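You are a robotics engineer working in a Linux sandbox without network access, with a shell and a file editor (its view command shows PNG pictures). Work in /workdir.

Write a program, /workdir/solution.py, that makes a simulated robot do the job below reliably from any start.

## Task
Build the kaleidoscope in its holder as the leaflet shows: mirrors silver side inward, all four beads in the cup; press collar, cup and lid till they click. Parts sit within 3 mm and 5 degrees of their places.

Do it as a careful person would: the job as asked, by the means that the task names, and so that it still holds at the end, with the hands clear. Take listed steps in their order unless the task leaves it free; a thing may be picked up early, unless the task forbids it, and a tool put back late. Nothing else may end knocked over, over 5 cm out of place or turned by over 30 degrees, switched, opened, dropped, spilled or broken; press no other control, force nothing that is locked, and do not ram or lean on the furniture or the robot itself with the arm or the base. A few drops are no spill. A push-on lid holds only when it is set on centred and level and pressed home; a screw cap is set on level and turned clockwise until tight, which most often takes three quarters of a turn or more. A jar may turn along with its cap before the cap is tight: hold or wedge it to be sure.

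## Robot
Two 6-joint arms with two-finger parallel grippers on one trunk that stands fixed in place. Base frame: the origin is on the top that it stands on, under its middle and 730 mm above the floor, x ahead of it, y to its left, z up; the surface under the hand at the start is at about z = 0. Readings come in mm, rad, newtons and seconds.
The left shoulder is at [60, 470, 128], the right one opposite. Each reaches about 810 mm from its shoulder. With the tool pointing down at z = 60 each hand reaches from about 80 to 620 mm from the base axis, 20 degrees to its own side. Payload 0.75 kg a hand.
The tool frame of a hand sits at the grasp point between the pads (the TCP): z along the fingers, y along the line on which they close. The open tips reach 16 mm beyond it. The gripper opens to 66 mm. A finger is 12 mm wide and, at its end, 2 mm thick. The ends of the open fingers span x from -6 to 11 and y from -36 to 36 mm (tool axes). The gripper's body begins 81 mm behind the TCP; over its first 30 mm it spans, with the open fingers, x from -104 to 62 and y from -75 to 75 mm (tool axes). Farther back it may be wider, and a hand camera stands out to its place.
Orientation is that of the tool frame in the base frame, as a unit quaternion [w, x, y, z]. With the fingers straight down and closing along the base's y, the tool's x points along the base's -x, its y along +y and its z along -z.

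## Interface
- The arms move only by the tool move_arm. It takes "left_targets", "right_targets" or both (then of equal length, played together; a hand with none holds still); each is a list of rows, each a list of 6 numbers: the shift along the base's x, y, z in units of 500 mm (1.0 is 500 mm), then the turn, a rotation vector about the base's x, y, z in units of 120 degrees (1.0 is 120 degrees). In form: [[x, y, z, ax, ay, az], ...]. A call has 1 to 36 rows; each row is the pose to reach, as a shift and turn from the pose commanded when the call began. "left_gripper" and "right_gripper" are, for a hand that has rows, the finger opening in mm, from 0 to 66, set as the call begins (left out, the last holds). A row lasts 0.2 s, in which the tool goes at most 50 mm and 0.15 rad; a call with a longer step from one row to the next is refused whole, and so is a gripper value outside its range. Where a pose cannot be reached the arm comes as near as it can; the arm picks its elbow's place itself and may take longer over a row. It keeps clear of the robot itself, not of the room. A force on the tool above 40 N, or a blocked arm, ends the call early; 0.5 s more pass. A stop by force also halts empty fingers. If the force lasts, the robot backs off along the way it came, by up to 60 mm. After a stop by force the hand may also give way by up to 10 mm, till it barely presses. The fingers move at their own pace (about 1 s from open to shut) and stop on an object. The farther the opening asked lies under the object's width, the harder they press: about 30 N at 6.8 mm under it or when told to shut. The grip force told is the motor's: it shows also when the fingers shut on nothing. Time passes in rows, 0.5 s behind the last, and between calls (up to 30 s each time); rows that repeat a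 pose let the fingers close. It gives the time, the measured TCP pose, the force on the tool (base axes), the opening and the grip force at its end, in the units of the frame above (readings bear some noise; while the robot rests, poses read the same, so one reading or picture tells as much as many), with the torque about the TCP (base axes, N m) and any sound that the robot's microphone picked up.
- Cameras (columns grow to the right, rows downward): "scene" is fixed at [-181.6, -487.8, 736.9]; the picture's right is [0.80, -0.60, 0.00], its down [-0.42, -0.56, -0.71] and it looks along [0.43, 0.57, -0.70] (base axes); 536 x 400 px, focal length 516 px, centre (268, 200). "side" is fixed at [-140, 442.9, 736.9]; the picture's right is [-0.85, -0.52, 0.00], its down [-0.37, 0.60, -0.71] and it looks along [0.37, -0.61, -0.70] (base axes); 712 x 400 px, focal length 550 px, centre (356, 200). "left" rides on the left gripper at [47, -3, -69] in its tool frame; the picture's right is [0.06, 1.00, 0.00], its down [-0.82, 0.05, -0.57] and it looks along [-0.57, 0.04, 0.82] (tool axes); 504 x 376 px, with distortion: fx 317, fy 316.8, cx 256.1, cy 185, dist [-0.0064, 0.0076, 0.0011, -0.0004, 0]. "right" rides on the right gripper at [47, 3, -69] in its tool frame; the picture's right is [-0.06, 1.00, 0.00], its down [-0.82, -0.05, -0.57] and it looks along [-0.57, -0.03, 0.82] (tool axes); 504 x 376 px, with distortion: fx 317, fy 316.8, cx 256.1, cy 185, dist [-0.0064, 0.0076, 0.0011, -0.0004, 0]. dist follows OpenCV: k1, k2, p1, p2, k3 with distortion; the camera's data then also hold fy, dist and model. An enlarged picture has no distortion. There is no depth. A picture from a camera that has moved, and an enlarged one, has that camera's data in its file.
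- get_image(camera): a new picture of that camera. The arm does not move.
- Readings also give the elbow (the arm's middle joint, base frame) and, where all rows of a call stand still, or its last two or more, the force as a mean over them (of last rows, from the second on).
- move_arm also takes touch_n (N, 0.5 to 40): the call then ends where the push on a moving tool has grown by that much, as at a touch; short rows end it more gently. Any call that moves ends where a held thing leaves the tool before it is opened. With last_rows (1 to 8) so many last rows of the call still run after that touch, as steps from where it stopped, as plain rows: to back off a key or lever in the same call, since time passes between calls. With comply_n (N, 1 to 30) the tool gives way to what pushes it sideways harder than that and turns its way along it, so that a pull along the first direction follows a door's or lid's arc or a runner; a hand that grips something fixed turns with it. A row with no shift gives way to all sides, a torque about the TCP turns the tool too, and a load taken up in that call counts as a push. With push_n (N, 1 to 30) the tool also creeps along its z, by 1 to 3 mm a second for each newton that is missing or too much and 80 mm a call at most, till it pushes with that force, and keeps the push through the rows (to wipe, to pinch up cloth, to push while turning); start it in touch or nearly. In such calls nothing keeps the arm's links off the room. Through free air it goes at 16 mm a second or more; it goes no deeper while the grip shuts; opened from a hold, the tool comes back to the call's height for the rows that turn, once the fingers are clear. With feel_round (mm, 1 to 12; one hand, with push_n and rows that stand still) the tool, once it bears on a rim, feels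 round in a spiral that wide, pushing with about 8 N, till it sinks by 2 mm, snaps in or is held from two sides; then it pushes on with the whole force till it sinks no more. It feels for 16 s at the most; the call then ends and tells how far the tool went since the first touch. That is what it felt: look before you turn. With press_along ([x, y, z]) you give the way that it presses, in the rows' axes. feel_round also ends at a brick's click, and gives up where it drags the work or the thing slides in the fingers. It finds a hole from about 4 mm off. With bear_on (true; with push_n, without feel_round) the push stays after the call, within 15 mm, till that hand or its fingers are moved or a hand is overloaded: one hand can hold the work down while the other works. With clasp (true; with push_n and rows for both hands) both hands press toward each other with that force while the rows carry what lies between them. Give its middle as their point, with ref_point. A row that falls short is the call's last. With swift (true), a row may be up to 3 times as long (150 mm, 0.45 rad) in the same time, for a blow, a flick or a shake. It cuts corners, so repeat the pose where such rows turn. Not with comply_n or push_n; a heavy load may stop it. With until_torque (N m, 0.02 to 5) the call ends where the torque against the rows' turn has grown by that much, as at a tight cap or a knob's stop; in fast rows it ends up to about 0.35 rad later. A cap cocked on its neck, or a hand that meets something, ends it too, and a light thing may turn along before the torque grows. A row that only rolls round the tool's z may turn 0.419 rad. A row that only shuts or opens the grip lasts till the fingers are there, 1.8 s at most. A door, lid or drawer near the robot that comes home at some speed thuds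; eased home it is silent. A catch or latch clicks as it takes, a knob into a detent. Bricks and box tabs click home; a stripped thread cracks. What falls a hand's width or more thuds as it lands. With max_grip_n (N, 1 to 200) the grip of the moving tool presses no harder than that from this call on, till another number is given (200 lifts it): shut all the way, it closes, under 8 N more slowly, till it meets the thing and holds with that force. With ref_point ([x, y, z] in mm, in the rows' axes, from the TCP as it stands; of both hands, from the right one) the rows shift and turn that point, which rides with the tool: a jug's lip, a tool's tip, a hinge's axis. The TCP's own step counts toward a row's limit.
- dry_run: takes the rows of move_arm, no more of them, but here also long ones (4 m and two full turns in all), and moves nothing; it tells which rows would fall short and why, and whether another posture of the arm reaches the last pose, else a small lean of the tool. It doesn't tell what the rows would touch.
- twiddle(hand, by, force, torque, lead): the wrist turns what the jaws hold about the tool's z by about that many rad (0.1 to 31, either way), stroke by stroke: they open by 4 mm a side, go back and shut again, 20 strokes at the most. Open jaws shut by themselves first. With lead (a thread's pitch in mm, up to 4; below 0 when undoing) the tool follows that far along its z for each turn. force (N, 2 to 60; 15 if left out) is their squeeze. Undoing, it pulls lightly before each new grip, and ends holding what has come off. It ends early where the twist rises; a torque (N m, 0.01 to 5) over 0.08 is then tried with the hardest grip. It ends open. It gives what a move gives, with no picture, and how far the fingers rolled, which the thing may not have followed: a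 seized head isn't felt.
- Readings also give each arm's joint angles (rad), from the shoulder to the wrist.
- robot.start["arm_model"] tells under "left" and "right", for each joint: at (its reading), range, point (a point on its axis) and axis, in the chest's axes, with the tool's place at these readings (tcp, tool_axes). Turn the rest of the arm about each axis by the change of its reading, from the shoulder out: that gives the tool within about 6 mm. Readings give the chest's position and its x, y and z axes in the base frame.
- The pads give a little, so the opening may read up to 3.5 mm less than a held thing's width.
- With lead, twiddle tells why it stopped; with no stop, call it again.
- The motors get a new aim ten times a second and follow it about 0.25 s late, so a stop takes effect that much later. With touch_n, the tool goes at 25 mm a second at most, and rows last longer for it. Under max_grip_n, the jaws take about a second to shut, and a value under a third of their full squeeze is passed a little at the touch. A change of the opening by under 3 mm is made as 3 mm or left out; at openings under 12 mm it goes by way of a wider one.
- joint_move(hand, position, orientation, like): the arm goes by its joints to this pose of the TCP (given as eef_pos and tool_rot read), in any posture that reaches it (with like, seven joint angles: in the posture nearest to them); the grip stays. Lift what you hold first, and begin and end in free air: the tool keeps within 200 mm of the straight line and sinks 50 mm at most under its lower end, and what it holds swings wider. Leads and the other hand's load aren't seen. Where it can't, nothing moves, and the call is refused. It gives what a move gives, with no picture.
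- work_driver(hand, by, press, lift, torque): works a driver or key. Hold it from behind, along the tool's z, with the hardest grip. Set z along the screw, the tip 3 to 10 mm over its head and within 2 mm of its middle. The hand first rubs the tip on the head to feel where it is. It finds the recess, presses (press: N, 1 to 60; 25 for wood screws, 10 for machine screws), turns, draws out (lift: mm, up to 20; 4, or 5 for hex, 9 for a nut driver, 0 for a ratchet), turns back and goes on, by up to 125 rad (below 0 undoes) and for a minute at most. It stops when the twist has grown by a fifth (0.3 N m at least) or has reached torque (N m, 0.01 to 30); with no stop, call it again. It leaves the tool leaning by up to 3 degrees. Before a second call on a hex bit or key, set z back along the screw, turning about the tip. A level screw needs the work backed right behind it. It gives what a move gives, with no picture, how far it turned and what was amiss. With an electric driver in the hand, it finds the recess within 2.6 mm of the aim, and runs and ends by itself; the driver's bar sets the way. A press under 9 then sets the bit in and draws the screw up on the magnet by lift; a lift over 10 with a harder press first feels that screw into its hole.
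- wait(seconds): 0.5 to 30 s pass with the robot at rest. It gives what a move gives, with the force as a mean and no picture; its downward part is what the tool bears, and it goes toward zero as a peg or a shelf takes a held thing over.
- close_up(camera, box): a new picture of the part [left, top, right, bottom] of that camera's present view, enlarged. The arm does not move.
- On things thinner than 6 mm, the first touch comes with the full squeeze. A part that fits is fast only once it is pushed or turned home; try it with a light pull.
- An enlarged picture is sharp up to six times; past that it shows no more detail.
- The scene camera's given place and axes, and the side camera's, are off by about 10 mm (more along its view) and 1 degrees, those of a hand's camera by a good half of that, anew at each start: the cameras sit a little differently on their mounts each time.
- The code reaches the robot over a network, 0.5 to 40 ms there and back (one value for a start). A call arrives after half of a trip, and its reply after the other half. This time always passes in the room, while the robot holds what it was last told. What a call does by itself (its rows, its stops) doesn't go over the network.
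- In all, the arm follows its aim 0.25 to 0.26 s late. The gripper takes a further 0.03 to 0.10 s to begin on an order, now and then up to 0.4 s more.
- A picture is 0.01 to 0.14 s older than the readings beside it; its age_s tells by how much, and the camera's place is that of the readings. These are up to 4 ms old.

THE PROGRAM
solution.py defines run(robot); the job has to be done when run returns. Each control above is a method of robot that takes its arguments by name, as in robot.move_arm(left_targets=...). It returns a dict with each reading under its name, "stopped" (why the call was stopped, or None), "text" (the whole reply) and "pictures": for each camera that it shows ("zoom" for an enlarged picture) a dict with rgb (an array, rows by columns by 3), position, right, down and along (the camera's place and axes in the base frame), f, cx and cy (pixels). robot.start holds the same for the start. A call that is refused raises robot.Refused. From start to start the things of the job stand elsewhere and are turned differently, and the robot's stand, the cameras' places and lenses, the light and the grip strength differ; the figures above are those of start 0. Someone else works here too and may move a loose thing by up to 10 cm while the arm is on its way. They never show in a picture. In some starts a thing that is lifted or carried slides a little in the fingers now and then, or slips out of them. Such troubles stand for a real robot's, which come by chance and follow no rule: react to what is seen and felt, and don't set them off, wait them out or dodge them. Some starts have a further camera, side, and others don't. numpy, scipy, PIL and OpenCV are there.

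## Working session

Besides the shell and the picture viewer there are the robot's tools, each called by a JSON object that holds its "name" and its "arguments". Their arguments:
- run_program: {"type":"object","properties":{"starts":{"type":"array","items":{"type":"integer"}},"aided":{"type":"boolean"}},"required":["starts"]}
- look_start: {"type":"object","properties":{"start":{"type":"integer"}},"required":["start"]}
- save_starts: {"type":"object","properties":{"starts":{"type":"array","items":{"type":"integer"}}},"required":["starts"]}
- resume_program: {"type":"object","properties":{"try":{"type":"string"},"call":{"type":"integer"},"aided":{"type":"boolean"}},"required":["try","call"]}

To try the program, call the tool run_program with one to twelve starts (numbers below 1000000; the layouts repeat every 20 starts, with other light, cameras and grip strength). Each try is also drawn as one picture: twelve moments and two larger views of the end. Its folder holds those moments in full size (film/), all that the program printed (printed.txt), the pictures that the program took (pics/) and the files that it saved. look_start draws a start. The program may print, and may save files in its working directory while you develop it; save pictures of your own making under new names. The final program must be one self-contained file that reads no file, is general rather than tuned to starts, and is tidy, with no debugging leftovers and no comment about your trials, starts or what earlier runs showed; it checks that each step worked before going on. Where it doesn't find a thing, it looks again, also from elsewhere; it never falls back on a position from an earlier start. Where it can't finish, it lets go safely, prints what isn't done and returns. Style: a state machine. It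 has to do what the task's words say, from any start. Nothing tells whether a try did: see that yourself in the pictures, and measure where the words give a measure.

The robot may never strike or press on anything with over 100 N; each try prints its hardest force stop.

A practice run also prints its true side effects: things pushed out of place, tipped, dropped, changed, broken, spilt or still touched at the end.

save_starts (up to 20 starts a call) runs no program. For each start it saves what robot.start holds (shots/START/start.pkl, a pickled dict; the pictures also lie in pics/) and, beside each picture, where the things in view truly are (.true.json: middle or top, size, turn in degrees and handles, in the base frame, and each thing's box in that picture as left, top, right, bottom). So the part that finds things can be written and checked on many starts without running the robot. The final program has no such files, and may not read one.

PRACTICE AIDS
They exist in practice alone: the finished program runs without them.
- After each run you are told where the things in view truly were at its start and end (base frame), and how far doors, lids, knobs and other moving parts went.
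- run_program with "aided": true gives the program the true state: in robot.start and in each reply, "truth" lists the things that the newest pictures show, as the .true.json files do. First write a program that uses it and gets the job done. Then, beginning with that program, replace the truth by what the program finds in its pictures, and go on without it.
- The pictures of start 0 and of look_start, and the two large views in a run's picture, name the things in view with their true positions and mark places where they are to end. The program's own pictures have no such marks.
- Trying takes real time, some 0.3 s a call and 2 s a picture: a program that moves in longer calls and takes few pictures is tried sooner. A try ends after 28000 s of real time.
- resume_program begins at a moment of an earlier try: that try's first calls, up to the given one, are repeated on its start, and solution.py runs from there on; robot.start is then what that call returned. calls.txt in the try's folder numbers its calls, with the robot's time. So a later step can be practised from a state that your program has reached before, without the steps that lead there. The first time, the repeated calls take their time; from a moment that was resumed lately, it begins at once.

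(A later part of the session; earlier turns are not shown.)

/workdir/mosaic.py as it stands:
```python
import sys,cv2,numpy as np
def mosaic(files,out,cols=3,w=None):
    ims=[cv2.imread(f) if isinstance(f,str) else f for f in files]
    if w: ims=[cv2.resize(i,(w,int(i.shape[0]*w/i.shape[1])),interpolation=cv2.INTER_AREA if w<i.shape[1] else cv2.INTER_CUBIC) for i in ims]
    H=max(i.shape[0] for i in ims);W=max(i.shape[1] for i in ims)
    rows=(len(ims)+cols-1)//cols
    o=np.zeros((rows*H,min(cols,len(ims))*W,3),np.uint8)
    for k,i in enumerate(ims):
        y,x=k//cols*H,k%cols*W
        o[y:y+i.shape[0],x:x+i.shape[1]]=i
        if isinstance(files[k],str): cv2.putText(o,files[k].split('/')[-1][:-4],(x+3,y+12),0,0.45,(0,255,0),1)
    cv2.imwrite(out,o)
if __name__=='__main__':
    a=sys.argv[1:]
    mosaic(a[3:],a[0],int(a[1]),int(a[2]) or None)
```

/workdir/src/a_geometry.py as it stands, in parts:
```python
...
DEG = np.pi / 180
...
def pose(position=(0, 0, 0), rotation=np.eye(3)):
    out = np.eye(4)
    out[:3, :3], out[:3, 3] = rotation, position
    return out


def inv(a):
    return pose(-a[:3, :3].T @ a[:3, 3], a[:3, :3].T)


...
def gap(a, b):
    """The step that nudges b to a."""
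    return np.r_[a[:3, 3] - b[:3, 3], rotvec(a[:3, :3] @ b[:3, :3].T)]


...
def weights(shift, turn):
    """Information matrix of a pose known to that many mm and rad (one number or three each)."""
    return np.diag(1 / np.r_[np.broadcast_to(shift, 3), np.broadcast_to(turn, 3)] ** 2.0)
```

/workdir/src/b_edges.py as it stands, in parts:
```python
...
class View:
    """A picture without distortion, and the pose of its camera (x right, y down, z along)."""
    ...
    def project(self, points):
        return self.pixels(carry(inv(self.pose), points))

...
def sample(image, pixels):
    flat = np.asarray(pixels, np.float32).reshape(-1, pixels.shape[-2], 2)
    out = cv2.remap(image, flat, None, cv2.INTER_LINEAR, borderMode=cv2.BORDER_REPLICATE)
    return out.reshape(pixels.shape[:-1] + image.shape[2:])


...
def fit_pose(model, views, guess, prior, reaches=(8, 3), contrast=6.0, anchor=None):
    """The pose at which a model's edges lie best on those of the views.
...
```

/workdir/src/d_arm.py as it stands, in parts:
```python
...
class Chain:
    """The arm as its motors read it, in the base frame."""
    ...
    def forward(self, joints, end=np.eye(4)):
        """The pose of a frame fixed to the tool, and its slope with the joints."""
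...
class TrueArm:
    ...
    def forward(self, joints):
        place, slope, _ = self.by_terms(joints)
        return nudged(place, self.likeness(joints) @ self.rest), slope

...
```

```bash
cd /workdir && python3 - <<'E'
import pickle,numpy as np
np.set_printoptions(precision=1,suppress=True,linewidth=200,formatter={'float':lambda x:f'{x:6.1f}'})
A=pickle.load(open('runs/007_start1/rec.pkl','rb'))['rec'];B=pickle.load(open('runs/007_start22/rec.pkl','rb'))['rec']
for a,b in zip(A,B):
    print(f'{a[0]:6s}{a[1][2]*1e3:5.1f}',a[2]*1e3,(a[2]-a[1])[1:3]*1e3,'|',b[2]*1e3,(b[2]-b[1])[1:3]*1e3)
E
```

```text
same    0.0 [ -10.6   -1.3    5.0   15.4    5.8   -6.1] [  -1.3    5.0] | [  -1.7   -7.7   29.4    7.3  -15.3    1.1] [  -7.7   29.4]
same    0.0 [ -10.5   -1.3    4.9   15.4    5.6   -6.1] [  -1.3    4.9] | [  -1.8   -7.8   29.2    7.3  -15.4    1.1] [  -7.8   29.2]
same    0.0 [ -10.5   -1.1    4.1   15.4    5.7   -6.1] [  -1.1    4.1] | [  -1.8   -7.6   28.4    7.3  -15.3    1.1] [  -7.6   28.4]
same    0.0 [ -10.4   -0.3    3.4   15.4    5.9   -6.1] [  -0.3    3.4] | [  -1.8   -6.7   27.8    7.3  -15.2    1.1] [  -6.7   27.8]
wait    0.0 [ -10.5    1.6    0.1   15.4    6.9   -6.1] [   1.6    0.1] | [  -2.2   -5.2   23.5    9.1  -13.2    1.1] [  -5.2   23.5]
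up      1.5 [  -9.7    1.7    0.3   14.9    4.0   -6.1] [  -1.3   -1.2] | [  -2.0   -1.3   22.0    7.2   -6.3    1.1] [  -4.3   20.5]
up      3.0 [  -9.1    8.9    0.3   15.2   13.0   -4.1] [   2.9   -2.7] | [  -0.2   -0.8   21.4    7.2   -8.2    2.1] [  -6.8   18.4]
up      4.5 [  -7.6    9.0    0.4   14.9   11.0   -2.1] [  -0.0   -4.1] | [  -0.2   -0.9   22.0    7.2   -8.4    2.1] [  -9.9   17.5]
up      6.0 [  -7.3    8.9    2.2   17.1    6.9   -2.1] [  -3.1   -3.8] | [   0.5    9.8   21.2    7.4   -1.1    4.1] [  -2.2   15.2]
up      7.5 [  -5.1   12.6    2.1   17.2   12.9    0.9] [  -2.4   -5.4] | [  -0.1   12.7   20.7   11.2    2.5    4.1] [  -2.3   13.2]
up      9.0 [  -5.4   15.1    3.7   17.0   12.9   -2.1] [  -2.9   -5.3] | [   0.0   12.8   20.8   11.2    2.5    4.1] [  -5.2   11.8]
up     10.5 [  -3.7   19.3    4.0   17.3   13.0    0.9] [  -1.7   -6.5] | [   0.2   16.7   20.7   11.3    2.5    4.1] [  -4.3   10.2]
up     12.0 [  -3.3   20.8    8.9   17.5   12.7    0.9] [  -3.2   -3.1] | [   0.2   22.9   21.0   14.3    5.2    4.1] [  -1.1    9.0]
up     13.5 [  -3.7   23.2    9.2   17.3   15.7    2.9] [  -3.8   -4.3] | [   2.8   23.5   26.2   13.7    1.0    8.1] [  -3.5   12.7]
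up     15.0 [  -0.1   24.6   12.1   17.1   15.9    4.9] [  -5.4   -2.9] | [   3.4   23.6   29.1   13.0    0.9    9.1] [  -6.4   14.1]
up     16.5 [  -0.7   24.3   17.4   23.9   14.4    4.9] [  -8.7    0.9] | [   3.7   26.5   29.2   13.1    6.0    9.1] [  -6.5   12.7]
up     18.0 [  -0.8   29.1   17.3   23.9   16.4    4.9] [  -6.9   -0.7] | [   3.8   26.5   39.8   14.1    0.7    2.1] [  -9.5   21.8]
up     19.5 [  -0.5   37.6   17.8   24.0   19.9    4.9] [  -1.4   -1.7] | [   4.5   38.1   36.5   14.4   11.9    4.1] [  -0.9   17.0]
up     21.0 [  -0.5   43.3   18.7   24.0   26.8    4.9] [   1.3   -2.3] | [   5.0   37.8   36.7   14.2    6.3    4.1] [  -4.2   15.7]
up     22.5 [  -0.4   44.0   19.2   26.0   24.8    4.9] [  -1.0   -3.3] | [   4.8   37.9   42.4   18.1    5.0    6.1] [  -7.1   19.9]
up     24.0 [  -0.0   45.1   23.4   26.2   19.6    4.9] [  -2.9   -0.6] | [   7.4   37.6   43.2   16.4    5.0    9.1] [ -10.4   19.2]
up     25.5 [  -0.2   50.2   24.2   26.1   23.2    4.9] [  -0.8   -1.3] | [   6.6   44.3   42.7   18.0   11.7    9.1] [  -6.7   17.2]
up     27.0 [   1.4   50.6   24.3   25.9   23.1    5.9] [  -3.4   -2.7] | [   6.9   46.1   45.3   20.2    7.7    9.1] [  -7.9   18.3]
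up     28.5 [   2.5   54.9   24.5   28.0   27.1    9.9] [  -2.1   -4.0] | [   8.6   54.2   44.6   20.0   16.7   11.1] [  -2.8   16.1]
up     30.0 [   2.4   60.7   24.0   27.9   30.4    9.9] [   0.7   -6.0] | [   8.9   54.2   44.8   20.2   12.9   11.1] [  -5.8   14.8]
up     31.5 [   2.5   61.1   24.2   28.0   30.3    9.9] [  -1.9   -7.3] | [   8.8   59.7   44.8   25.1   16.6   11.1] [  -3.3   13.3]
up     33.0 [   2.6   68.1   25.8   33.0   33.9    9.9] [   2.1   -7.2] | [   8.8   63.0   44.1   25.1   18.4   13.1] [  -3.0   11.1]
wait   33.0 [   2.9   69.9   26.1   33.1   33.8    9.9] [   3.9   -6.9] | [  10.6   65.0   44.1   23.1   18.4   13.1] [  -1.0   11.1]
down   31.5 [   3.0   70.0   26.2   33.2   33.8    9.9] [   7.0   -5.3] | [  10.4   66.3   43.0   23.0   21.9   13.1] [   3.3   11.5]
down   30.0 [   2.7   70.0   26.2   33.1   29.8    9.9] [  10.0   -3.8] | [  10.4   66.3   42.8   23.0   19.8   13.1] [   6.3   12.8]
down   28.5 [   2.7   70.1   26.2   33.1   29.8    9.9] [  13.1   -2.3] | [  10.5   66.2   41.8   23.0   19.9   13.1] [   9.2   13.3]
down   27.0 [   2.6   69.9   26.0   33.0   29.7    9.9] [  15.9   -1.0] | [   8.7   65.6   42.1   23.1   14.8   13.1] [  11.6   15.1]
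down   25.5 [   3.5   69.5   25.8   29.4   26.8    9.9] [  18.5    0.3] | [   8.4   65.5   42.2   23.0   13.0   13.1] [  14.5   16.7]
down   24.0 [   3.2   69.8   24.4   28.3   27.1    9.9] [  21.8    0.4] | [   6.9   65.3   37.9   23.2   16.8   13.1] [  17.3   13.9]
down   22.5 [   3.0   69.1   23.3   28.2   24.9    9.9] [  24.1    0.8] | [   6.9   64.9   38.0   21.2   13.2   13.1] [  19.9   15.5]
down   21.0 [   3.0   68.7   23.0   28.2   24.8    9.9] [  26.7    2.0] | [   6.6   65.3   36.3   20.0   15.3   13.1] [  23.3   15.3]
down   19.5 [   3.0   68.2   22.8   28.2   24.9    7.9] [  29.2    3.3] | [   6.8   60.3   35.7   14.1   10.0    6.1] [  21.3   16.2]
down   18.0 [   1.8   62.2   22.6   28.1   22.8    5.9] [  26.2    4.6] | [   6.8   60.0   35.4   16.2    9.9    6.1] [  24.0   17.4]
down   16.5 [   1.7   61.7   16.6   28.1   26.4    5.9] [  28.7    0.1] | [   6.5   53.0   35.3   13.0    9.8    6.1] [  20.0   18.8]
down   15.0 [   0.6   54.2   16.1   27.6   21.1    4.9] [  24.2    1.1] | [   6.3   52.6   26.2   12.9   13.0    6.1] [  22.6   11.2]
down   13.5 [   1.1   54.1   12.2   21.8   23.3    4.9] [  27.1   -1.3] | [   2.6   51.2   25.6   14.5   12.7    2.1] [  24.2   12.1]
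down   12.0 [   0.2   52.4   12.7   22.3   21.6    2.9] [  28.4    0.7] | [   2.3   45.6   25.9   11.3    7.7    4.1] [  21.6   13.9]
down   10.5 [  -0.5   42.0   12.3   22.0   13.9    0.9] [  21.0    1.8] | [   3.3   44.0   25.9   12.9    8.1    4.1] [  23.0   15.4]
down    9.0 [  -0.3   41.7   12.4   21.1   14.1    0.9] [  23.7    3.4] | [   3.2   38.0   25.7   10.9    2.9    4.1] [  20.0   16.7]
down    7.5 [  -4.2   40.8   12.2   21.1   15.9   -2.1] [  25.8    4.7] | [   3.1   37.3   25.7   10.8    2.8    4.1] [  22.3   18.2]
down    6.0 [  -4.5   37.4    9.5   21.0   12.8   -2.1] [  25.4    3.5] | [   1.6   33.3   21.9    9.0   -1.1    2.1] [  21.3   15.9]
down    4.5 [  -4.5   36.9    9.3   21.0   13.0   -2.1] [  27.9    4.8] | [   1.5   31.9   22.1    9.0   -2.3    2.1] [  22.9   17.6]
down    3.0 [  -4.5   33.1    8.8   21.0   10.9   -2.1] [  27.1    5.8] | [   1.2   31.8   17.1    8.9    2.8    2.1] [  25.8   14.1]
down    1.5 [  -4.8   28.4    4.6   21.3    8.9   -4.1] [  25.4    3.1] | [  -1.8   24.8   17.6    9.3   -3.8    1.1] [  21.8   16.1]
down    0.0 [  -6.8   28.0    4.1   21.3    8.7   -6.1] [  28.0    4.1] | [  -2.0   24.7   17.0    9.2   -2.3    1.1] [  24.7   17.0]
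far    50.0 [   8.4   94.0   44.2   40.4   37.4   11.9] [  -6.0   -5.8] | [  16.1   91.5   63.0   32.2   19.9   20.1] [  -8.5   13.0]
back    0.0 [  -3.8   26.0    1.9   19.3   16.1   -1.1] [  26.0    1.9] | [   0.1   26.8   10.1    7.3    5.7    4.1] [  26.8   10.1]
same    0.0 [  -3.7   26.1    0.3   19.3   16.3   -1.1] [  26.1    0.3] | [   0.1   26.9    8.5    7.3    6.1    4.1] [  26.9    8.5]
far    50.0 [  10.1   96.5   42.0   36.2   40.9   14.9] [  -3.5   -8.0] | [  16.0   93.4   53.9   28.2   28.8   20.1] [  -6.6    3.9]
back    0.0 [  -4.9   29.3    4.7   17.2    5.7   -1.1] [  29.3    4.7] | [  -0.5   10.9   31.1    9.0   -1.3    2.1] [  10.9   31.1]
same    0.0 [  -4.9   28.3    4.2   17.2    5.6   -1.1] [  28.3    4.2] | [  -0.6   11.1   29.5    9.0   -1.0    2.1] [  11.1   29.5]
far    50.0 [   7.7   98.0   42.1   36.1   38.7   12.9] [  -2.0   -7.9] | [  12.4   82.5   77.8   30.4   19.7   20.1] [ -17.5   27.8]
back    0.0 [  -4.0   26.5    7.0   14.2    8.9    0.9] [  26.5    7.0] | [   0.3    9.5   40.1    9.3   -6.0    1.1] [   9.5   40.1]
same    0.0 [  -3.9   26.6    5.4   14.2    9.2    0.9] [  26.6    5.4] | [  -0.2    9.3   37.5    9.2   -6.5    1.1] [   9.3   37.5]
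far    50.0 [   8.2   95.0   49.5   38.3   35.1   12.9] [  -5.0   -0.5] | [  15.4   82.8   76.0   32.0   21.7   16.1] [ -17.2   26.0]
back    0.0 [  -2.6   26.2    3.8   13.9   15.9   -1.1] [  26.2    3.8] | [  -3.6   21.2   21.7    6.0    0.7   -2.9] [  21.2   21.7]
same    0.0 [  -2.7   26.3    2.2   13.9   16.2   -1.1] [  26.3    2.2] | [  -4.7   20.1   21.6    6.4   -1.0   -2.9] [  20.1   21.6]
far    50.0 [   7.2   95.2   45.7   38.3   34.1    7.9] [  -4.8   -4.3] | [  15.5   94.7   53.8   30.0   28.6   18.1] [  -5.3    3.8]
slow    0.0 [  -7.7   24.4    7.2   20.9   11.1   -7.1] [  24.4    7.2] | [   1.3   17.3   21.7   10.9   -6.2    6.1] [  17.3   21.7]
far    50.0 [  10.6   95.8   43.6   36.5   42.0   12.9] [  -4.2   -6.4] | [  18.8   98.3   60.6   27.2   26.6   23.1] [  -1.7   10.6]
slow    0.0 [  -5.5   28.4    2.2   19.0   12.6   -7.1] [  28.4    2.2] | [  -1.7   23.5   16.6   11.4   -4.5    4.1] [  23.5   16.6]
far    50.0 [   9.9   94.9   50.9   36.2   33.6   16.9] [  -5.1    0.9] | [  15.8   87.7   61.0   34.1   28.8   16.1] [ -12.3   11.0]
slow    0.0 [  -3.9   27.2    3.6   17.2   12.7   -1.1] [  27.2    3.6] | [   1.6   29.4   10.2   11.0    2.6    4.1] [  29.4   10.2]
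far    50.0 [   9.8   99.7   38.4   38.1   46.1   12.9] [  -0.3  -11.6] | [   8.6  103.7   47.3   32.0   32.0   13.1] [   3.7   -2.7]
slow    0.0 [  -2.6   29.9    2.2   14.9    8.8   -4.1] [  29.9    2.2] | [  -1.5   30.9    9.8    7.4    2.5   -0.9] [  30.9    9.8]
far    50.0 [   9.7   93.5   50.6   40.1   35.1   14.9] [  -6.5    0.6] | [  12.4  101.8   46.9   32.4   28.6   15.1] [   1.8   -3.1]
dither  0.0 [  -9.4   15.3  -10.4   15.0    8.7   -9.1] [  15.3  -10.4] | [  -1.3   18.1   10.4    9.5    0.9    4.1] [  18.1   10.4]
far   -50.0 [ -25.8  -74.9  -46.6   -3.7  -24.1  -27.1] [  25.1    3.4] | [ -15.2  -81.2  -27.6  -16.9  -35.9  -12.9] [  18.8   22.4]
dither  0.0 [  -7.5   11.7    1.6   12.0    7.0   -6.1] [  11.7    1.6] | [  -3.0   14.2    9.6    9.2   -4.3   -4.9] [  14.2    9.6]
far    50.0 [   6.2   90.5   51.0   37.8   34.9    9.9] [  -9.5    1.0] | [  16.0   89.3   58.7   30.2   28.7   16.1] [ -10.7    8.7]
dither  0.0 [  -7.2   10.6    2.1   17.1    6.9   -2.1] [  10.6    2.1] | [  -3.5    0.5   15.1   11.0   -1.0   -4.9] [   0.5   15.1]
far   -50.0 [ -23.4  -71.7  -48.9   -7.0  -21.9  -23.1] [  28.3    1.1] | [ -16.4  -69.4  -43.6  -15.3  -26.8  -19.9] [  30.6    6.4]
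dither  0.0 [  -9.0   15.3   -3.1   14.2    5.9   -6.1] [  15.3   -3.1] | [   0.4   18.2    5.0    7.4   -2.5    2.1] [  18.2    5.0]
far    50.0 [   6.7   99.6   40.3   33.1   41.1   11.9] [  -0.4   -9.7] | [  15.6   94.9   54.1   32.1   28.8   20.1] [  -5.1    4.1]
dither  0.0 [  -6.1   13.5   -4.8   14.7    9.0   -9.1] [  13.5   -4.8] | [  -5.7   10.5    9.9    8.9   -2.2   -7.9] [  10.5    9.9]
far   -50.0 [ -23.0  -71.0  -48.8   -6.8  -22.2  -25.1] [  29.0    1.2] | [ -19.6  -69.7  -46.1  -15.0  -30.0  -19.9] [  30.3    3.9]
dither  0.0 [  -7.3   10.7    3.5   17.1    3.4   -6.1] [  10.7    3.5] | [  -5.9   16.2   15.3    8.9   -7.7   -2.9] [  16.2   15.3]
pitch   0.0 [  -7.3   11.1    2.4   17.1    3.9   -6.1] [  11.1    2.4] | [  -5.8   15.3   15.8    8.9   -7.9   -2.9] [  15.3   15.8]
pitch   0.0 [  -7.3   10.6    3.5   17.1    5.4   -6.1] [  10.6    3.5] | [  -5.6   14.9   15.6    9.0   -3.8   -2.9] [  14.9   15.6]
pitch   0.0 [  -7.1   10.9    2.2   17.2   10.8   -6.1] [  10.9    2.2] | [  -5.6   14.9   15.1    9.0   -2.2   -2.9] [  14.9   15.1]
pitch   0.0 [  -7.1   10.7    2.0   17.2   10.8   -6.1] [  10.7    2.0] | [  -4.8   14.5   15.2    9.3    3.0   -2.9] [  14.5   15.2]
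pitch   0.0 [  -6.9   10.6    1.9   17.2   10.8   -6.1] [  10.6    1.9] | [  -4.8   14.2   14.9    9.3    2.9   -2.9] [  14.2   14.9]
pitch   0.0 [  -7.7   10.2    1.9   25.9   14.0   -6.1] [  10.2    1.9] | [  -5.1   13.8   14.7   16.2    6.0   -2.9] [  13.8   14.7]
pitch   0.0 [  -7.7   10.2    1.9   25.9   14.0   -6.1] [  10.2    1.9] | [  -5.0   14.0   13.8   16.2    8.0   -2.9] [  14.0   13.8]
pitch   0.0 [  -7.6   10.1    1.9   26.0   14.0   -6.1] [  10.1    1.9] | [  -5.0   12.9   14.0   16.2    7.7   -2.9] [  12.9   14.0]
pitch   0.0 [  -7.1   10.6    0.8   26.1   21.5   -6.1] [  10.6    0.8] | [  -5.0   12.5   13.7   16.2    7.6   -2.9] [  12.5   13.7]
pitch   0.0 [  -7.1   10.5    0.6   26.2   21.4   -6.1] [  10.5    0.6] | [  -2.3   12.8   12.6   16.1    8.3    1.1] [  12.8   12.6]
pitch   0.0 [  -7.5   10.3    0.1   35.0   25.1   -6.1] [  10.3    0.1] | [  -2.3   12.5   13.6   23.1    7.6    1.1] [  12.5   13.6]
pitch   0.0 [  -7.4   10.2   -0.0   35.0   25.0   -6.1] [  10.2   -0.0] | [  -2.2   12.4   13.8   23.2    7.7    1.1] [  12.4   13.8]
```

```bash
cd /workdir && python3 - <<'E'
from dv import *
np.set_printoptions(precision=1,suppress=True,linewidth=200,formatter={'float':lambda x:f'{x:6.1f}'})
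st=pickle.load(open('shots/1/start.pkl','rb')); c=Chain(st,'left')
for r in ('007_start1','007_start22'):
    D=pickle.load(open(f'runs/{r}/rec.pkl','rb')); q0=D['q0']; print(r)
    for a in D['rec'][4:20]+D['rec'][50:62]+D['rec'][-12:]:
        e=gap(c.forward(q0+a[2])[0],c.forward(q0+a[1])[0])
        print(f'{a[0]:6s}{a[1][2]*1e3:5.1f}',a[5]*1e3,(a[2]-a[5])*1e3,e[:3],e[3:]*1e3,a[3])
E
```

```text
007_start1
wait    0.0 [ -11.1    1.5    0.2   15.2    7.1   -6.1] [   0.6    0.1   -0.1    0.3   -0.1   -0.0] [   1.3    1.7   -0.7] [   4.2   17.3    4.4] [  -2.1    7.2   -2.3]
up      1.5 [  -9.1    1.5    0.2   15.2    4.1   -6.1] [  -0.6    0.2    0.0   -0.3   -0.1    0.0] [   1.7    0.9    1.0] [  -3.5   13.9    3.5] [   1.1   -4.0    3.3]
up      3.0 [  -9.1    8.5    0.2   15.2   13.1   -4.1] [  -0.0    0.3    0.1   -0.0   -0.1    0.0] [   1.5    1.9   -0.5] [   7.0   16.3    4.9] [  -3.0    9.7   -3.3]
up      4.5 [  -7.1    8.5    0.2   15.2   11.1   -2.1] [  -0.5    0.4    0.2   -0.2   -0.1    0.0] [   1.4    1.2    1.3] [   0.2   13.3    5.4] [   0.4   -2.2    2.3]
up      6.0 [  -7.1    8.5    2.2   17.2    7.1   -2.1] [  -0.2    0.4   -0.0   -0.1   -0.2    0.0] [   1.5    0.3    2.6] [  -7.9   12.6    5.0] [   0.8   -1.8    3.6]
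up      7.5 [  -5.1   12.5    2.2   17.2   13.1    0.9] [   0.0    0.1   -0.1    0.0   -0.2    0.0] [   0.7    0.8    2.7] [  -3.6   13.0    5.8] [   0.2    0.5    2.3]
up      9.0 [  -5.1   15.5    4.2   17.2   13.1   -2.1] [  -0.3   -0.4   -0.5   -0.1   -0.2    0.0] [   1.3    0.7    2.9] [  -5.0   11.9    3.1] [  -0.3    0.9    2.8]
up     10.5 [  -4.1   19.5    4.2   17.2   13.1    0.9] [   0.4   -0.3   -0.2    0.2   -0.1   -0.0] [   1.0    0.1    2.8] [  -5.7   11.1    4.4] [   0.4    0.3    2.5]
up     12.0 [  -4.1   20.5    9.2   17.2   13.1    0.9] [   0.8    0.3   -0.3    0.3   -0.4    0.0] [   1.0    0.6    2.4] [  -5.1   10.8    3.9] [  -0.4    2.3    2.1]
up     13.5 [  -4.1   22.5    9.2   17.2   16.1    2.9] [   0.4    0.6   -0.1    0.2   -0.4    0.0] [   1.5    0.9    3.1] [  -4.7    9.9    6.2] [  -0.9    1.7    2.1]
up     15.0 [  -0.1   24.5   12.2   17.2   16.1    4.9] [  -0.0    0.1   -0.1   -0.0   -0.1    0.0] [   0.3    0.8    3.4] [  -5.3    8.6    4.6] [  -0.2    0.0    2.2]
up     16.5 [  -0.1   24.5   17.2   24.2   14.1    4.9] [  -0.6   -0.3    0.2   -0.3    0.3   -0.0] [  -0.5    1.0    3.8] [  -9.0   13.9    5.4] [   0.9   -0.3    3.7]
up     18.0 [  -0.1   29.5   17.2   24.2   16.1    4.9] [  -0.7   -0.5    0.1   -0.3    0.3   -0.0] [   0.0    0.9    3.4] [  -7.6   13.5    5.4] [  -0.6    1.7    0.8]
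up     19.5 [  -0.1   36.5   17.2   24.2   20.1    4.9] [  -0.4    1.0    0.5   -0.2   -0.1    0.0] [   0.2    1.0    1.3] [  -0.8   14.8    5.1] [  -1.5    6.9   -2.5]
up     21.0 [  -0.1   43.5   19.2   24.2   27.1    4.9] [  -0.4   -0.2   -0.5   -0.2   -0.3    0.0] [   0.4    2.0    0.3] [   7.1   16.2    5.0] [  -1.8    8.1   -1.9]
up     22.5 [  -0.1   43.5   19.2   26.2   25.1    4.9] [  -0.3    0.5   -0.0   -0.1   -0.3    0.0] [   0.5    1.3    1.6] [   0.6   15.9    5.0] [  -2.0    4.7   -1.1]
far    50.0 [   7.9   94.5   44.2   40.2   37.1   11.9] [   0.5   -0.5   -0.0    0.2    0.3   -0.0] [   1.2   -0.7    4.3] [ -13.5   13.8    3.3] [   0.0    0.0    2.9]
back    0.0 [  -4.1   26.5    2.2   19.2   16.1   -1.1] [   0.3   -0.5   -0.3    0.1    0.0   -0.0] [  -2.6    1.5  -12.3] [  37.3   30.3    2.8] [   0.4   -1.4   -4.3]
same    0.0 [  -4.1   26.5    0.2   19.2   16.1   -1.1] [   0.4   -0.4    0.0    0.2    0.3   -0.0] [  -2.6    1.2  -11.9] [  36.0   30.0    2.7] [  -0.1   -1.8   -3.4]
far    50.0 [   9.9   96.5   42.2   36.2   41.1   14.9] [   0.2   -0.0   -0.2    0.1   -0.2    0.0] [   1.2   -0.5    3.9] [  -8.6   10.3    3.8] [   0.5   -0.6    2.4]
back    0.0 [  -5.1   29.5    5.2   17.2    6.1   -1.1] [   0.2   -0.2   -0.5    0.1   -0.4    0.0] [  -1.3    0.2  -14.8] [  33.7   27.2    4.0] [   0.0   -0.9   -4.8]
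same    0.0 [  -5.1   27.5    4.2   17.2    6.1   -1.1] [   0.2    0.8    0.0    0.1   -0.4    0.0] [  -1.3    0.1  -14.2] [  32.2   26.8    4.0] [   0.3   -1.1   -4.3]
far    50.0 [   7.9   97.5   42.2   36.2   39.1   12.9] [  -0.2    0.5   -0.2   -0.1   -0.4    0.0] [   2.4   -0.6    3.1] [  -9.3   10.3    4.3] [   0.7   -1.6    2.9]
back    0.0 [  -4.1   26.5    7.2   14.2    9.1    0.9] [   0.1    0.0   -0.2    0.1   -0.2    0.0] [  -1.5    1.4  -14.2] [  37.1   24.9    5.0] [   0.4   -1.4   -4.9]
same    0.0 [  -4.1   26.5    5.2   14.2    9.1    0.9] [   0.2    0.1    0.2    0.1    0.1   -0.0] [  -1.4    1.2  -13.7] [  36.0   24.7    5.0] [   0.1   -1.6   -3.9]
far    50.0 [   7.9   94.5   49.2   38.2   35.1   12.9] [   0.3    0.5    0.3    0.1   -0.0   -0.0] [   1.5    0.2    2.4] [  -9.1   12.7    4.2] [   0.1   -0.6    2.3]
back    0.0 [  -2.1   26.5    4.2   14.2   16.1   -1.1] [  -0.5   -0.3   -0.4   -0.2   -0.2    0.0] [  -2.2    2.0  -13.0] [  40.6   25.6    1.7] [  -0.7   -2.3   -3.3]
same    0.0 [  -2.1   26.5    2.2   14.2   16.1   -1.1] [  -0.6   -0.2   -0.0   -0.3    0.1    0.0] [  -2.1    1.8  -12.6] [  39.4   25.3    1.7] [   0.3   -1.4   -3.8]
pitch   0.0 [  -7.1   10.5    2.2   17.2    4.1   -6.1] [  -0.2    0.5    0.2   -0.1   -0.2    0.0] [   0.2    0.4   -5.8] [  11.1   19.4    1.2] [   0.4   -4.3   -0.2]
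pitch   0.0 [  -7.1   10.5    4.2   17.2    6.1   -6.1] [  -0.2    0.1   -0.7   -0.1   -0.7    0.0] [   0.4    0.7   -5.9] [  12.1   18.1    1.2] [  -0.7    1.4   -1.6]
pitch   0.0 [  -7.1   10.5    2.2   17.2   11.1   -6.1] [  -0.0    0.4   -0.0   -0.0   -0.3    0.0] [   0.4    1.2   -5.6] [  15.3   17.6    1.0] [  -0.8    5.4   -4.2]
pitch   0.0 [  -7.1   10.5    2.2   17.2   11.1   -6.1] [  -0.0    0.2   -0.2    0.0   -0.2    0.0] [   0.8    1.0   -5.5] [  13.9   15.6    1.0] [  -1.6    6.2   -3.9]
pitch   0.0 [  -7.1   10.5    2.2   17.2   11.1   -6.1] [   0.2    0.1   -0.3    0.1   -0.3    0.0] [   1.1    0.7   -5.4] [  12.5   13.8    0.8] [   1.2   -0.5   -0.8]
pitch   0.0 [  -7.1   10.5    2.2   26.2   14.1   -6.1] [  -0.6   -0.3   -0.3   -0.3   -0.1    0.0] [  -0.1    0.8   -5.2] [  11.8   21.0    1.6] [   0.0   -1.2   -0.7]
pitch   0.0 [  -7.1   10.5    2.2   26.2   14.1   -6.1] [  -0.6   -0.3   -0.3   -0.3   -0.1    0.0] [   0.3    0.6   -5.2] [  10.8   19.2    1.6] [  -0.2   -2.0   -0.8]
pitch   0.0 [  -7.1   10.5    2.2   26.2   14.1   -6.1] [  -0.5   -0.5   -0.3   -0.2   -0.0    0.0] [   0.6    0.3   -5.1] [   9.6   17.4    1.5] [   1.3   -2.3    0.2]
pitch   0.0 [  -7.1   10.5    0.2   26.2   21.1   -6.1] [  -0.0    0.1    0.6   -0.0    0.4   -0.0] [   0.4    1.3   -5.0] [  15.2   17.6    0.9] [  -1.2    4.4   -3.1]
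pitch   0.0 [  -7.1   10.5    0.2   26.2   21.1   -6.1] [   0.0    0.0    0.4    0.0    0.3   -0.0] [   0.8    1.0   -4.9] [  13.8   15.7    0.9] [  -1.8    4.1   -4.0]
pitch   0.0 [  -7.1   10.5    0.2   35.2   25.1   -6.1] [  -0.4   -0.2   -0.1   -0.2    0.0    0.0] [  -0.6    1.0   -4.6] [  13.2   23.1    1.2] [  -0.9    3.8   -3.2]
pitch   0.0 [  -7.1   10.5    0.2   35.2   25.1   -6.1] [  -0.3   -0.3   -0.3   -0.1   -0.1    0.0] [  -0.2    0.7   -4.5] [  11.8   21.2    1.2] [  -0.7    3.2   -3.0]
007_start22
wait    0.0 [  -2.1   -4.4   23.8    9.2  -13.4    1.1] [  -0.1   -0.8   -0.3   -0.0    0.2    0.0] [  -1.2    1.7   -4.5] [   2.6   10.1    2.8] [  -2.3    8.2   -2.6]
up      1.5 [  -2.1   -1.4   21.8    7.2   -6.4    1.1] [   0.1    0.0    0.2    0.1    0.1   -0.0] [  -0.7    2.5   -4.0] [   6.9    8.5    2.7] [  -4.0   13.3   -4.7]
up      3.0 [  -0.1   -1.4   20.8    7.2   -8.4    2.1] [  -0.0    0.6    0.6   -0.0    0.2    0.0] [  -1.0    1.5   -2.2] [  -0.2    5.8    1.8] [  -1.5    4.7   -1.1]
up      4.5 [  -0.1   -1.4   21.8    7.2   -8.4    2.1] [  -0.0    0.4    0.3   -0.0   -0.0    0.0] [  -0.5    1.4   -0.4] [  -5.1    3.7    1.8] [   0.2   -1.0    3.3]
up      6.0 [  -0.1    9.6   20.8    7.2   -1.4    4.1] [   0.7    0.2    0.4    0.3    0.3   -0.0] [  -0.6    1.8   -3.4] [   6.3    6.1    3.1] [  -2.8   11.2   -3.9]
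up      7.5 [  -0.1   12.6   20.8   11.2    2.6    4.1] [   0.0    0.1   -0.1    0.0   -0.1   -0.0] [  -0.7    1.9   -2.8] [   6.0    9.2    3.6] [  -2.9   11.1   -3.5]
up      9.0 [  -0.1   12.6   20.8   11.2    2.6    4.1] [   0.2    0.2    0.0    0.1   -0.1   -0.0] [  -0.3    1.7   -1.0] [   1.0    7.2    3.4] [  -0.6    0.3    2.2]
up     10.5 [  -0.1   16.6   20.8   11.2    2.6    4.1] [   0.4    0.1   -0.0    0.2   -0.1   -0.0] [   0.1    1.3   -0.9] [  -0.5    6.2    3.2] [  -1.4    3.8    0.5]
up     12.0 [  -0.1   23.6   20.8   14.2    4.6    4.1] [   0.3   -0.7    0.2    0.1    0.6   -0.0] [  -0.0    1.2   -2.1] [   2.4    9.3    3.1] [  -0.5    1.1    2.3]
up     13.5 [   3.9   23.6   25.8   14.2    0.6    8.1] [  -1.0   -0.1    0.4   -0.4    0.4    0.0] [  -0.7    0.8   -2.1] [  -1.0    6.8    4.5] [   1.1   -5.8    3.4]
up     15.0 [   3.9   23.6   28.8   13.2    0.6    9.1] [  -0.5   -0.0    0.3   -0.2    0.3    0.0] [  -0.5    1.0   -1.1] [  -3.2    4.6    4.9] [   1.4   -3.9    3.2]
up     16.5 [   3.9   26.6   28.8   13.2    5.6    9.1] [  -0.2   -0.2    0.4   -0.1    0.4    0.0] [  -0.4    1.6   -0.6] [  -0.5    4.7    4.5] [  -0.4    3.3    0.8]
up     18.0 [   3.9   26.6   39.8   14.2    0.6    2.1] [  -0.0   -0.1    0.0   -0.0    0.1    0.0] [  -0.4    2.3   -1.8] [  -1.1    5.5   -2.5] [  -0.3   -1.3    1.7]
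up     19.5 [   3.9   37.6   35.8   14.2   11.6    4.1] [   0.6    0.5    0.7    0.3    0.3   -0.0] [  -0.6    3.0   -4.4] [  12.6    8.4   -1.3] [  -1.7   11.0   -2.9]
up     21.0 [   4.9   37.6   35.8   14.2    5.6    4.1] [   0.2    0.2    0.9    0.1    0.7   -0.0] [  -0.0    1.7   -2.6] [   1.9    4.8   -1.9] [   0.8   -4.9    3.8]
up     22.5 [   4.9   37.6   41.8   18.2    4.6    6.1] [  -0.1    0.3    0.7   -0.0    0.4    0.0] [  -0.4    2.1   -2.4] [   0.3    7.5    0.4] [   1.6   -5.2    3.8]
far    50.0 [  15.9   91.6   62.8   32.2   19.6   20.1] [   0.2   -0.1    0.2    0.1    0.3   -0.0] [  -0.7   -0.2    0.1] [ -12.0    4.4    2.5] [   1.3   -2.1    2.5]
back    0.0 [  -0.1   26.6    9.8    7.2    5.6    4.1] [   0.3    0.2    0.3    0.1    0.1   -0.0] [  -1.9    1.2  -15.8] [  39.5   17.7    3.6] [  -0.6   -0.3   -4.8]
same    0.0 [  -0.1   26.6    7.8    7.2    5.6    4.1] [   0.3    0.3    0.7    0.1    0.5   -0.0] [  -1.8    0.9  -15.4] [  38.3   17.4    3.6] [   0.2    0.3   -3.8]
far    50.0 [  15.9   93.6   53.8   28.2   28.6   20.1] [   0.1   -0.2    0.1    0.1    0.2   -0.0] [   0.1   -0.3    1.8] [  -9.4    1.0    2.0] [   1.0   -1.7    2.3]
back    0.0 [  -0.1   10.6   30.8    9.2   -1.4    2.1] [  -0.4    0.3    0.3   -0.2    0.1    0.0] [  -2.8    4.4  -14.3] [  37.1   19.0    2.2] [   1.3   -5.1   -3.2]
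same    0.0 [  -0.1   10.6   28.8    9.2   -1.4    2.1] [  -0.5    0.5    0.8   -0.2    0.4    0.0] [  -2.7    4.2  -14.0] [  36.1   18.7    2.3] [   1.2   -5.6   -2.2]
far    50.0 [  11.9   82.6   77.8   30.2   19.6   20.1] [   0.5   -0.1    0.1    0.2    0.1   -0.0] [   0.5    3.4    0.4] [  -6.1    4.0    6.1] [  -0.6    2.5    1.1]
back    0.0 [  -0.1    9.6   39.8    9.2   -6.4    1.1] [   0.4   -0.2    0.3    0.2    0.4   -0.0] [  -3.4    5.2  -16.3] [  39.8   20.0    0.5] [   0.8   -1.0   -4.7]
same    0.0 [  -0.1    9.6   37.8    9.2   -6.4    1.1] [  -0.0   -0.4   -0.3   -0.0   -0.1    0.0] [  -3.0    4.6  -15.4] [  36.6   19.0    0.9] [   0.1   -0.9   -4.1]
far    50.0 [  15.9   82.6   75.8   32.2   21.6   16.1] [  -0.4    0.2    0.2   -0.2    0.1    0.0] [  -1.2    3.0    0.8] [  -6.4    6.4   -0.8] [   0.3   -0.7    2.8]
back    0.0 [  -3.1   21.6   21.8    6.2    0.6   -2.9] [  -0.4   -0.4   -0.1   -0.2    0.2    0.0] [  -0.3    3.1  -16.5] [  40.7   17.1    0.4] [  -0.7   -1.1   -3.6]
same    0.0 [  -5.1   19.6   20.8    6.2   -1.4   -2.9] [   0.5    0.5    0.8    0.2    0.4   -0.0] [   0.2    2.9  -16.0] [  37.7   16.7    1.5] [  -0.2   -0.6   -4.1]
pitch   0.0 [  -5.1   14.6   14.8    9.2   -8.4   -2.9] [  -0.6    0.6    1.0   -0.3    0.5    0.0] [   1.2    0.5  -12.0] [  19.0   12.8    2.5] [   3.7   -9.9    1.1]
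pitch   0.0 [  -5.1   14.6   14.8    9.2   -4.4   -2.9] [  -0.5    0.3    0.9   -0.2    0.6    0.0] [   1.3    1.1  -11.8] [  21.4   11.9    2.5] [   1.5   -3.3   -2.3]
pitch   0.0 [  -5.1   14.6   14.8    9.2   -2.4   -2.9] [  -0.5    0.3    0.3   -0.2    0.2    0.0] [   1.6    1.1  -11.6] [  21.3   10.4    2.5] [   0.1   -3.0   -2.7]
pitch   0.0 [  -5.1   14.6   14.8    9.2    2.6   -2.9] [   0.3   -0.1    0.4    0.1    0.4   -0.0] [   1.2    1.8  -11.4] [  24.9   10.1    1.8] [  -0.2    2.0   -3.9]
pitch   0.0 [  -5.1   14.6   14.8    9.2    2.6   -2.9] [   0.4   -0.5    0.1    0.1    0.3   -0.0] [   1.6    1.5  -11.2] [  23.1    8.1    1.8] [  -0.3    2.1   -4.9]
pitch   0.0 [  -5.1   14.6   14.8   16.2    5.6   -2.9] [   0.1   -0.8   -0.1    0.0    0.4   -0.0] [   0.6    1.6  -10.9] [  22.8   13.6    1.8] [  -0.6    1.9   -4.0]
pitch   0.0 [  -5.1   14.6   13.8   16.2    7.6   -2.9] [   0.1   -0.7    0.0    0.1    0.4   -0.0] [   0.9    1.6  -10.7] [  22.9   12.1    1.8] [  -1.2    4.5   -4.3]
pitch   0.0 [  -5.1   12.6   13.8   16.2    7.6   -2.9] [   0.2    0.2    0.2    0.1    0.1   -0.0] [   1.2    1.4  -10.3] [  20.7   10.0    1.9] [  -0.7    4.6   -4.9]
pitch   0.0 [  -5.1   12.6   13.8   16.2    7.6   -2.9] [   0.2   -0.1   -0.0    0.1    0.0   -0.0] [   1.6    1.1  -10.1] [  18.9    8.0    2.0] [   1.7   -7.0    0.8]
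pitch   0.0 [  -2.1   12.6   11.8   16.2    7.6    1.1] [  -0.1    0.2    0.9   -0.1    0.7    0.0] [   0.8    0.5   -9.9] [  17.9    5.8    3.4] [   2.5   -3.9    0.5]
pitch   0.0 [  -2.1   12.6   13.8   23.2    7.6    1.1] [  -0.1   -0.2   -0.1   -0.0   -0.0    0.0] [  -0.2   -0.0  -10.0] [  14.9   10.7    3.2] [   1.8   -2.6   -0.2]
pitch   0.0 [  -2.1   12.6   13.8   23.2    7.6    1.1] [  -0.0   -0.2   -0.0   -0.0    0.1    0.0] [   0.1   -0.2  -10.0] [  14.1    9.0    3.2] [   3.4  -12.1    3.0]
```

```bash
cd /workdir && cat >> dv.py <<'E'
def load(run):
    D=pickle.load(open(f'/workdir/runs/{run}/log.pkl','rb')); V=[]
    for d in D['log']:
        v=View.__new__(View); v.__dict__.update(d); v.rgb=d['rgb'].astype(np.float32); V.append(v)
    D['views']=V
    return D
def ortho(v,origin,ax,ay,half,res,gain=1.0,grid=5):
    hx,hy=np.broadcast_to(half,2)
    a=np.arange(-hx,hx,1/res); b=np.arange(-hy,hy,1/res)
    P=np.array(origin,float)+a[None,:,None]*np.array(ax,float)-b[:,None,None]*np.array(ay,float)
    im=(255*(sample(v.rgb,v.project(P))*gain/255).clip(0,1)**0.7).astype(np.uint8)[:,:,::-1].copy()
    for g in np.arange(-(hx//grid)*grid,hx,grid):
        for h in np.arange(-(hy//grid)*grid,hy,grid):
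            cv2.circle(im,(int((g+hx)*res),int((h+hy)*res)),2 if g==0 or h==0 else 1,(0,255,0),-1)
    return im
E
python3 - <<'E'
from dv import *
D=load('006_start2'); V=D['views']
ims=[]
for i,v in enumerate(V):
    if v.tag=='tube':
        w=V[i-1]; f=fit_pose(kit_edges,[w,v],np.eye(4),weights(3,DEG),(5,3,2)); v.pose=inv(f.pose)@v.pose
        print(i,f.found,f.share,f.error,v.pose[:3,3],f.pose[:3,3])
        ims.append(ortho(v,(0,0,103),X,Y,26,14,1.5))
mosaic([ims[k] for k in(0,1,-1,3)],'pics/m.png',2)
E
```

```text
6 638 0.9166666666666666 0.3920321839999286 [ -6.3   51.12 241.27] [-0.01  0.12  0.02]
8 590 0.8452722063037249 0.38450064597617384 [ -8.1   88.68 220.21] [-0.05  0.13 -0.07]
10 480 0.9195402298850575 0.41673374475889147 [-78.13  36.48 223.09] [-0.15  0.18 -0.02]
12 438 0.8902439024390244 0.44342084513340585 [-71.84 -50.66 220.58] [-0.09 -0.18  0.04]
14 549 0.8985270049099836 0.38489795119295495 [ 70.97  49.55 227.4 ] [0.14 0.31 0.04]
16 494 0.9114391143911439 0.4222234382781479 [ 78.02 -38.74 223.21] [ 0.01  0.03 -0.11]
18 474 0.92578125 0.340015126870514 [-38.92  -5.46 243.93] [-0.22 -0.07  0.12]
```

View /workdir/pics/m.png

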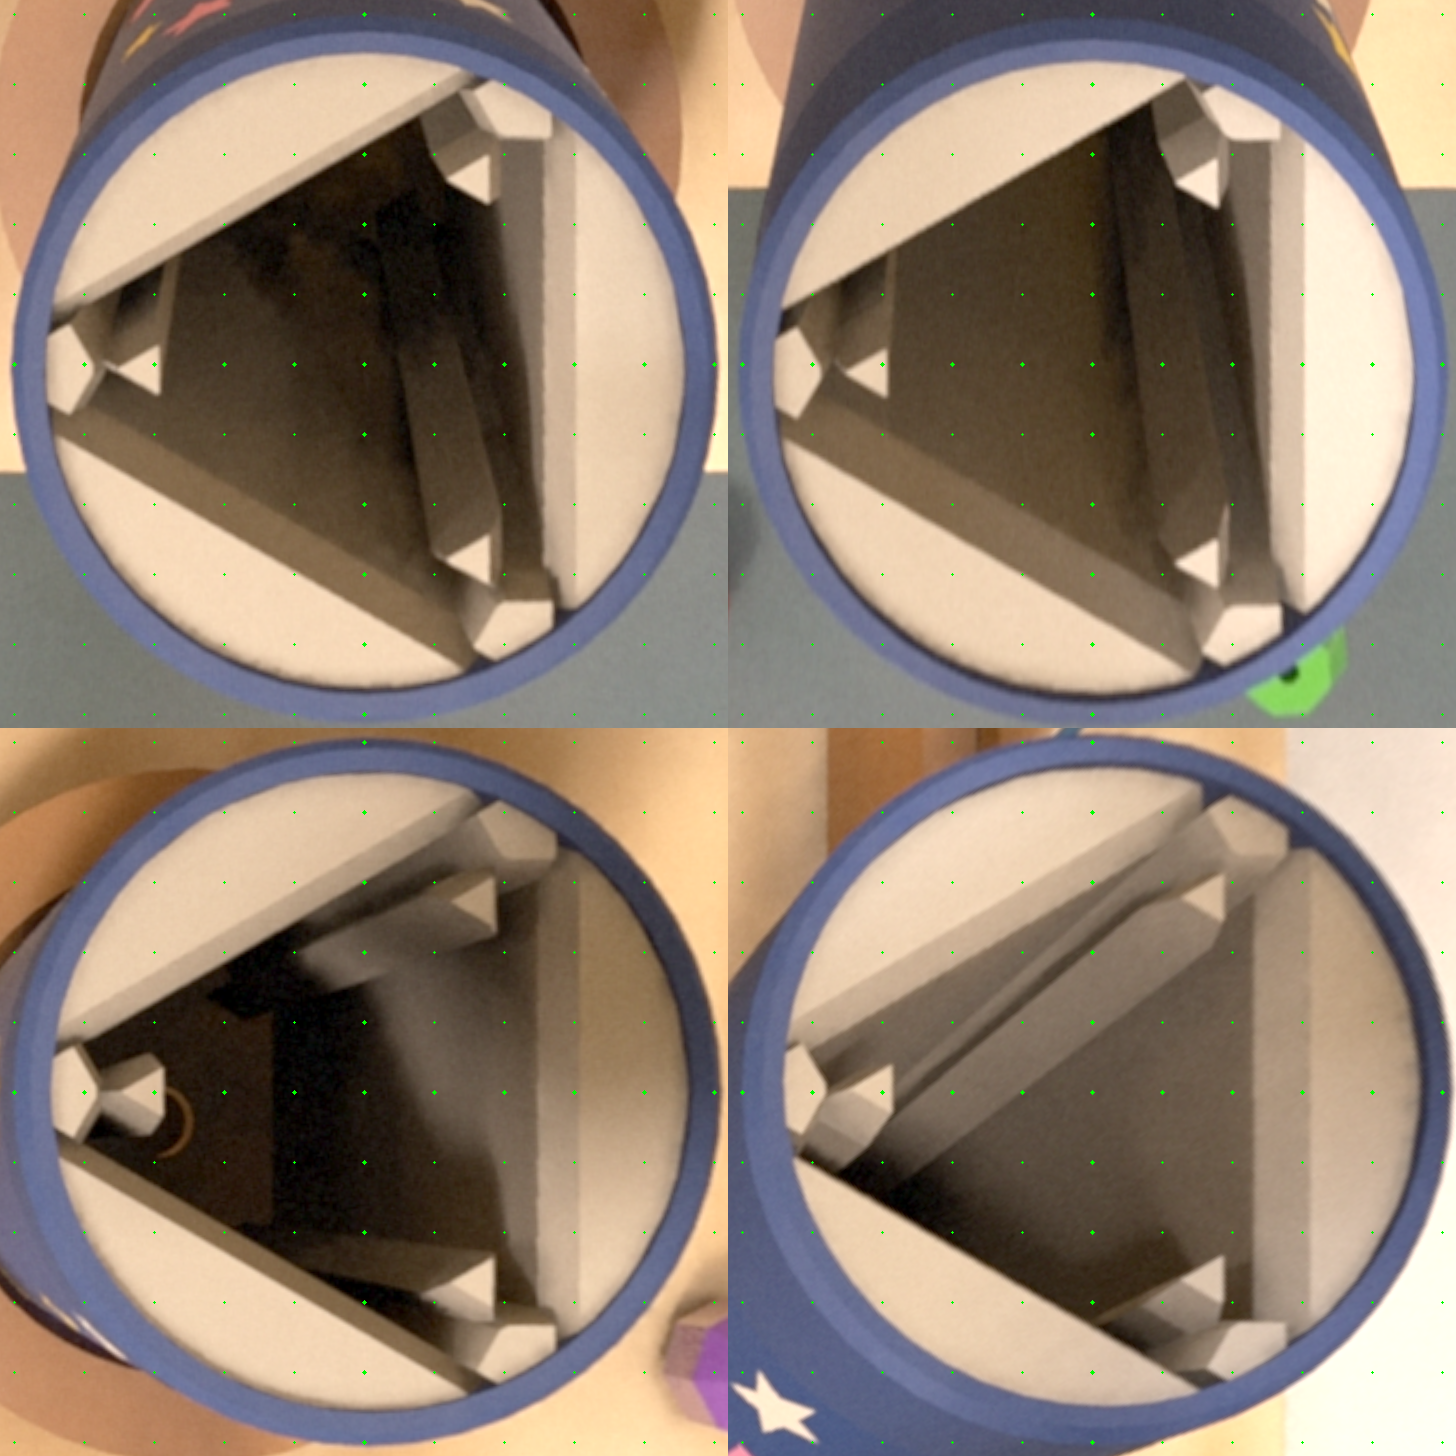

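```bash
cd /workdir && python3 - <<'E'
from dv import *
ims=[]
for r in('006_start1','006_start2'):
    D=load(r)
    ims+=[(255*(v.rgb[:,:,::-1]/255)**0.7).astype(np.uint8) for v in D['views'] if v.tag in('tube collar',)]
    print([(i,v.tag) for i,v in enumerate(D['views']) if v.tag in('tube collar','bead cup','frosted lid','mirror')])
mosaic(ims,'pics/m.png',3)
ims=[]
for r in('006_start1','006_start2'):
    D=load(r)
    ims+=[(255*(v.rgb[:,:,::-1]/255)**0.7).astype(np.uint8) for v in D['views'] if v.tag in('bead cup',)]
ims+=[(255*(v.rgb[:,:,::-1]/255)**0.7).astype(np.uint8) for v in D['views'] if v.tag in('frosted lid',)][:3]
mosaic(ims,'pics/m2.png',3)
E
```

```text
[(20, 'mirror'), (22, 'mirror'), (24, 'mirror'), (26, 'mirror'), (28, 'tube collar'), (30, 'tube collar'), (32, 'tube collar'), (34, 'tube collar'), (36, 'tube collar'), (47, 'bead cup'), (49, 'bead cup'), (51, 'bead cup'), (53, 'bead cup'), (55, 'frosted lid'), (57, 'frosted lid'), (59, 'frosted lid'), (61, 'frosted lid'), (63, 'frosted lid')]
[(20, 'mirror'), (22, 'mirror'), (24, 'mirror'), (26, 'mirror'), (28, 'tube collar'), (30, 'tube collar'), (32, 'tube collar'), (34, 'tube collar'), (36, 'tube collar'), (38, 'bead cup'), (40, 'bead cup'), (42, 'bead cup'), (44, 'bead cup'), (46, 'bead cup'), (53, 'frosted lid'), (55, 'frosted lid'), (57, 'frosted lid'), (59, 'frosted lid'), (61, 'frosted lid')]
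```

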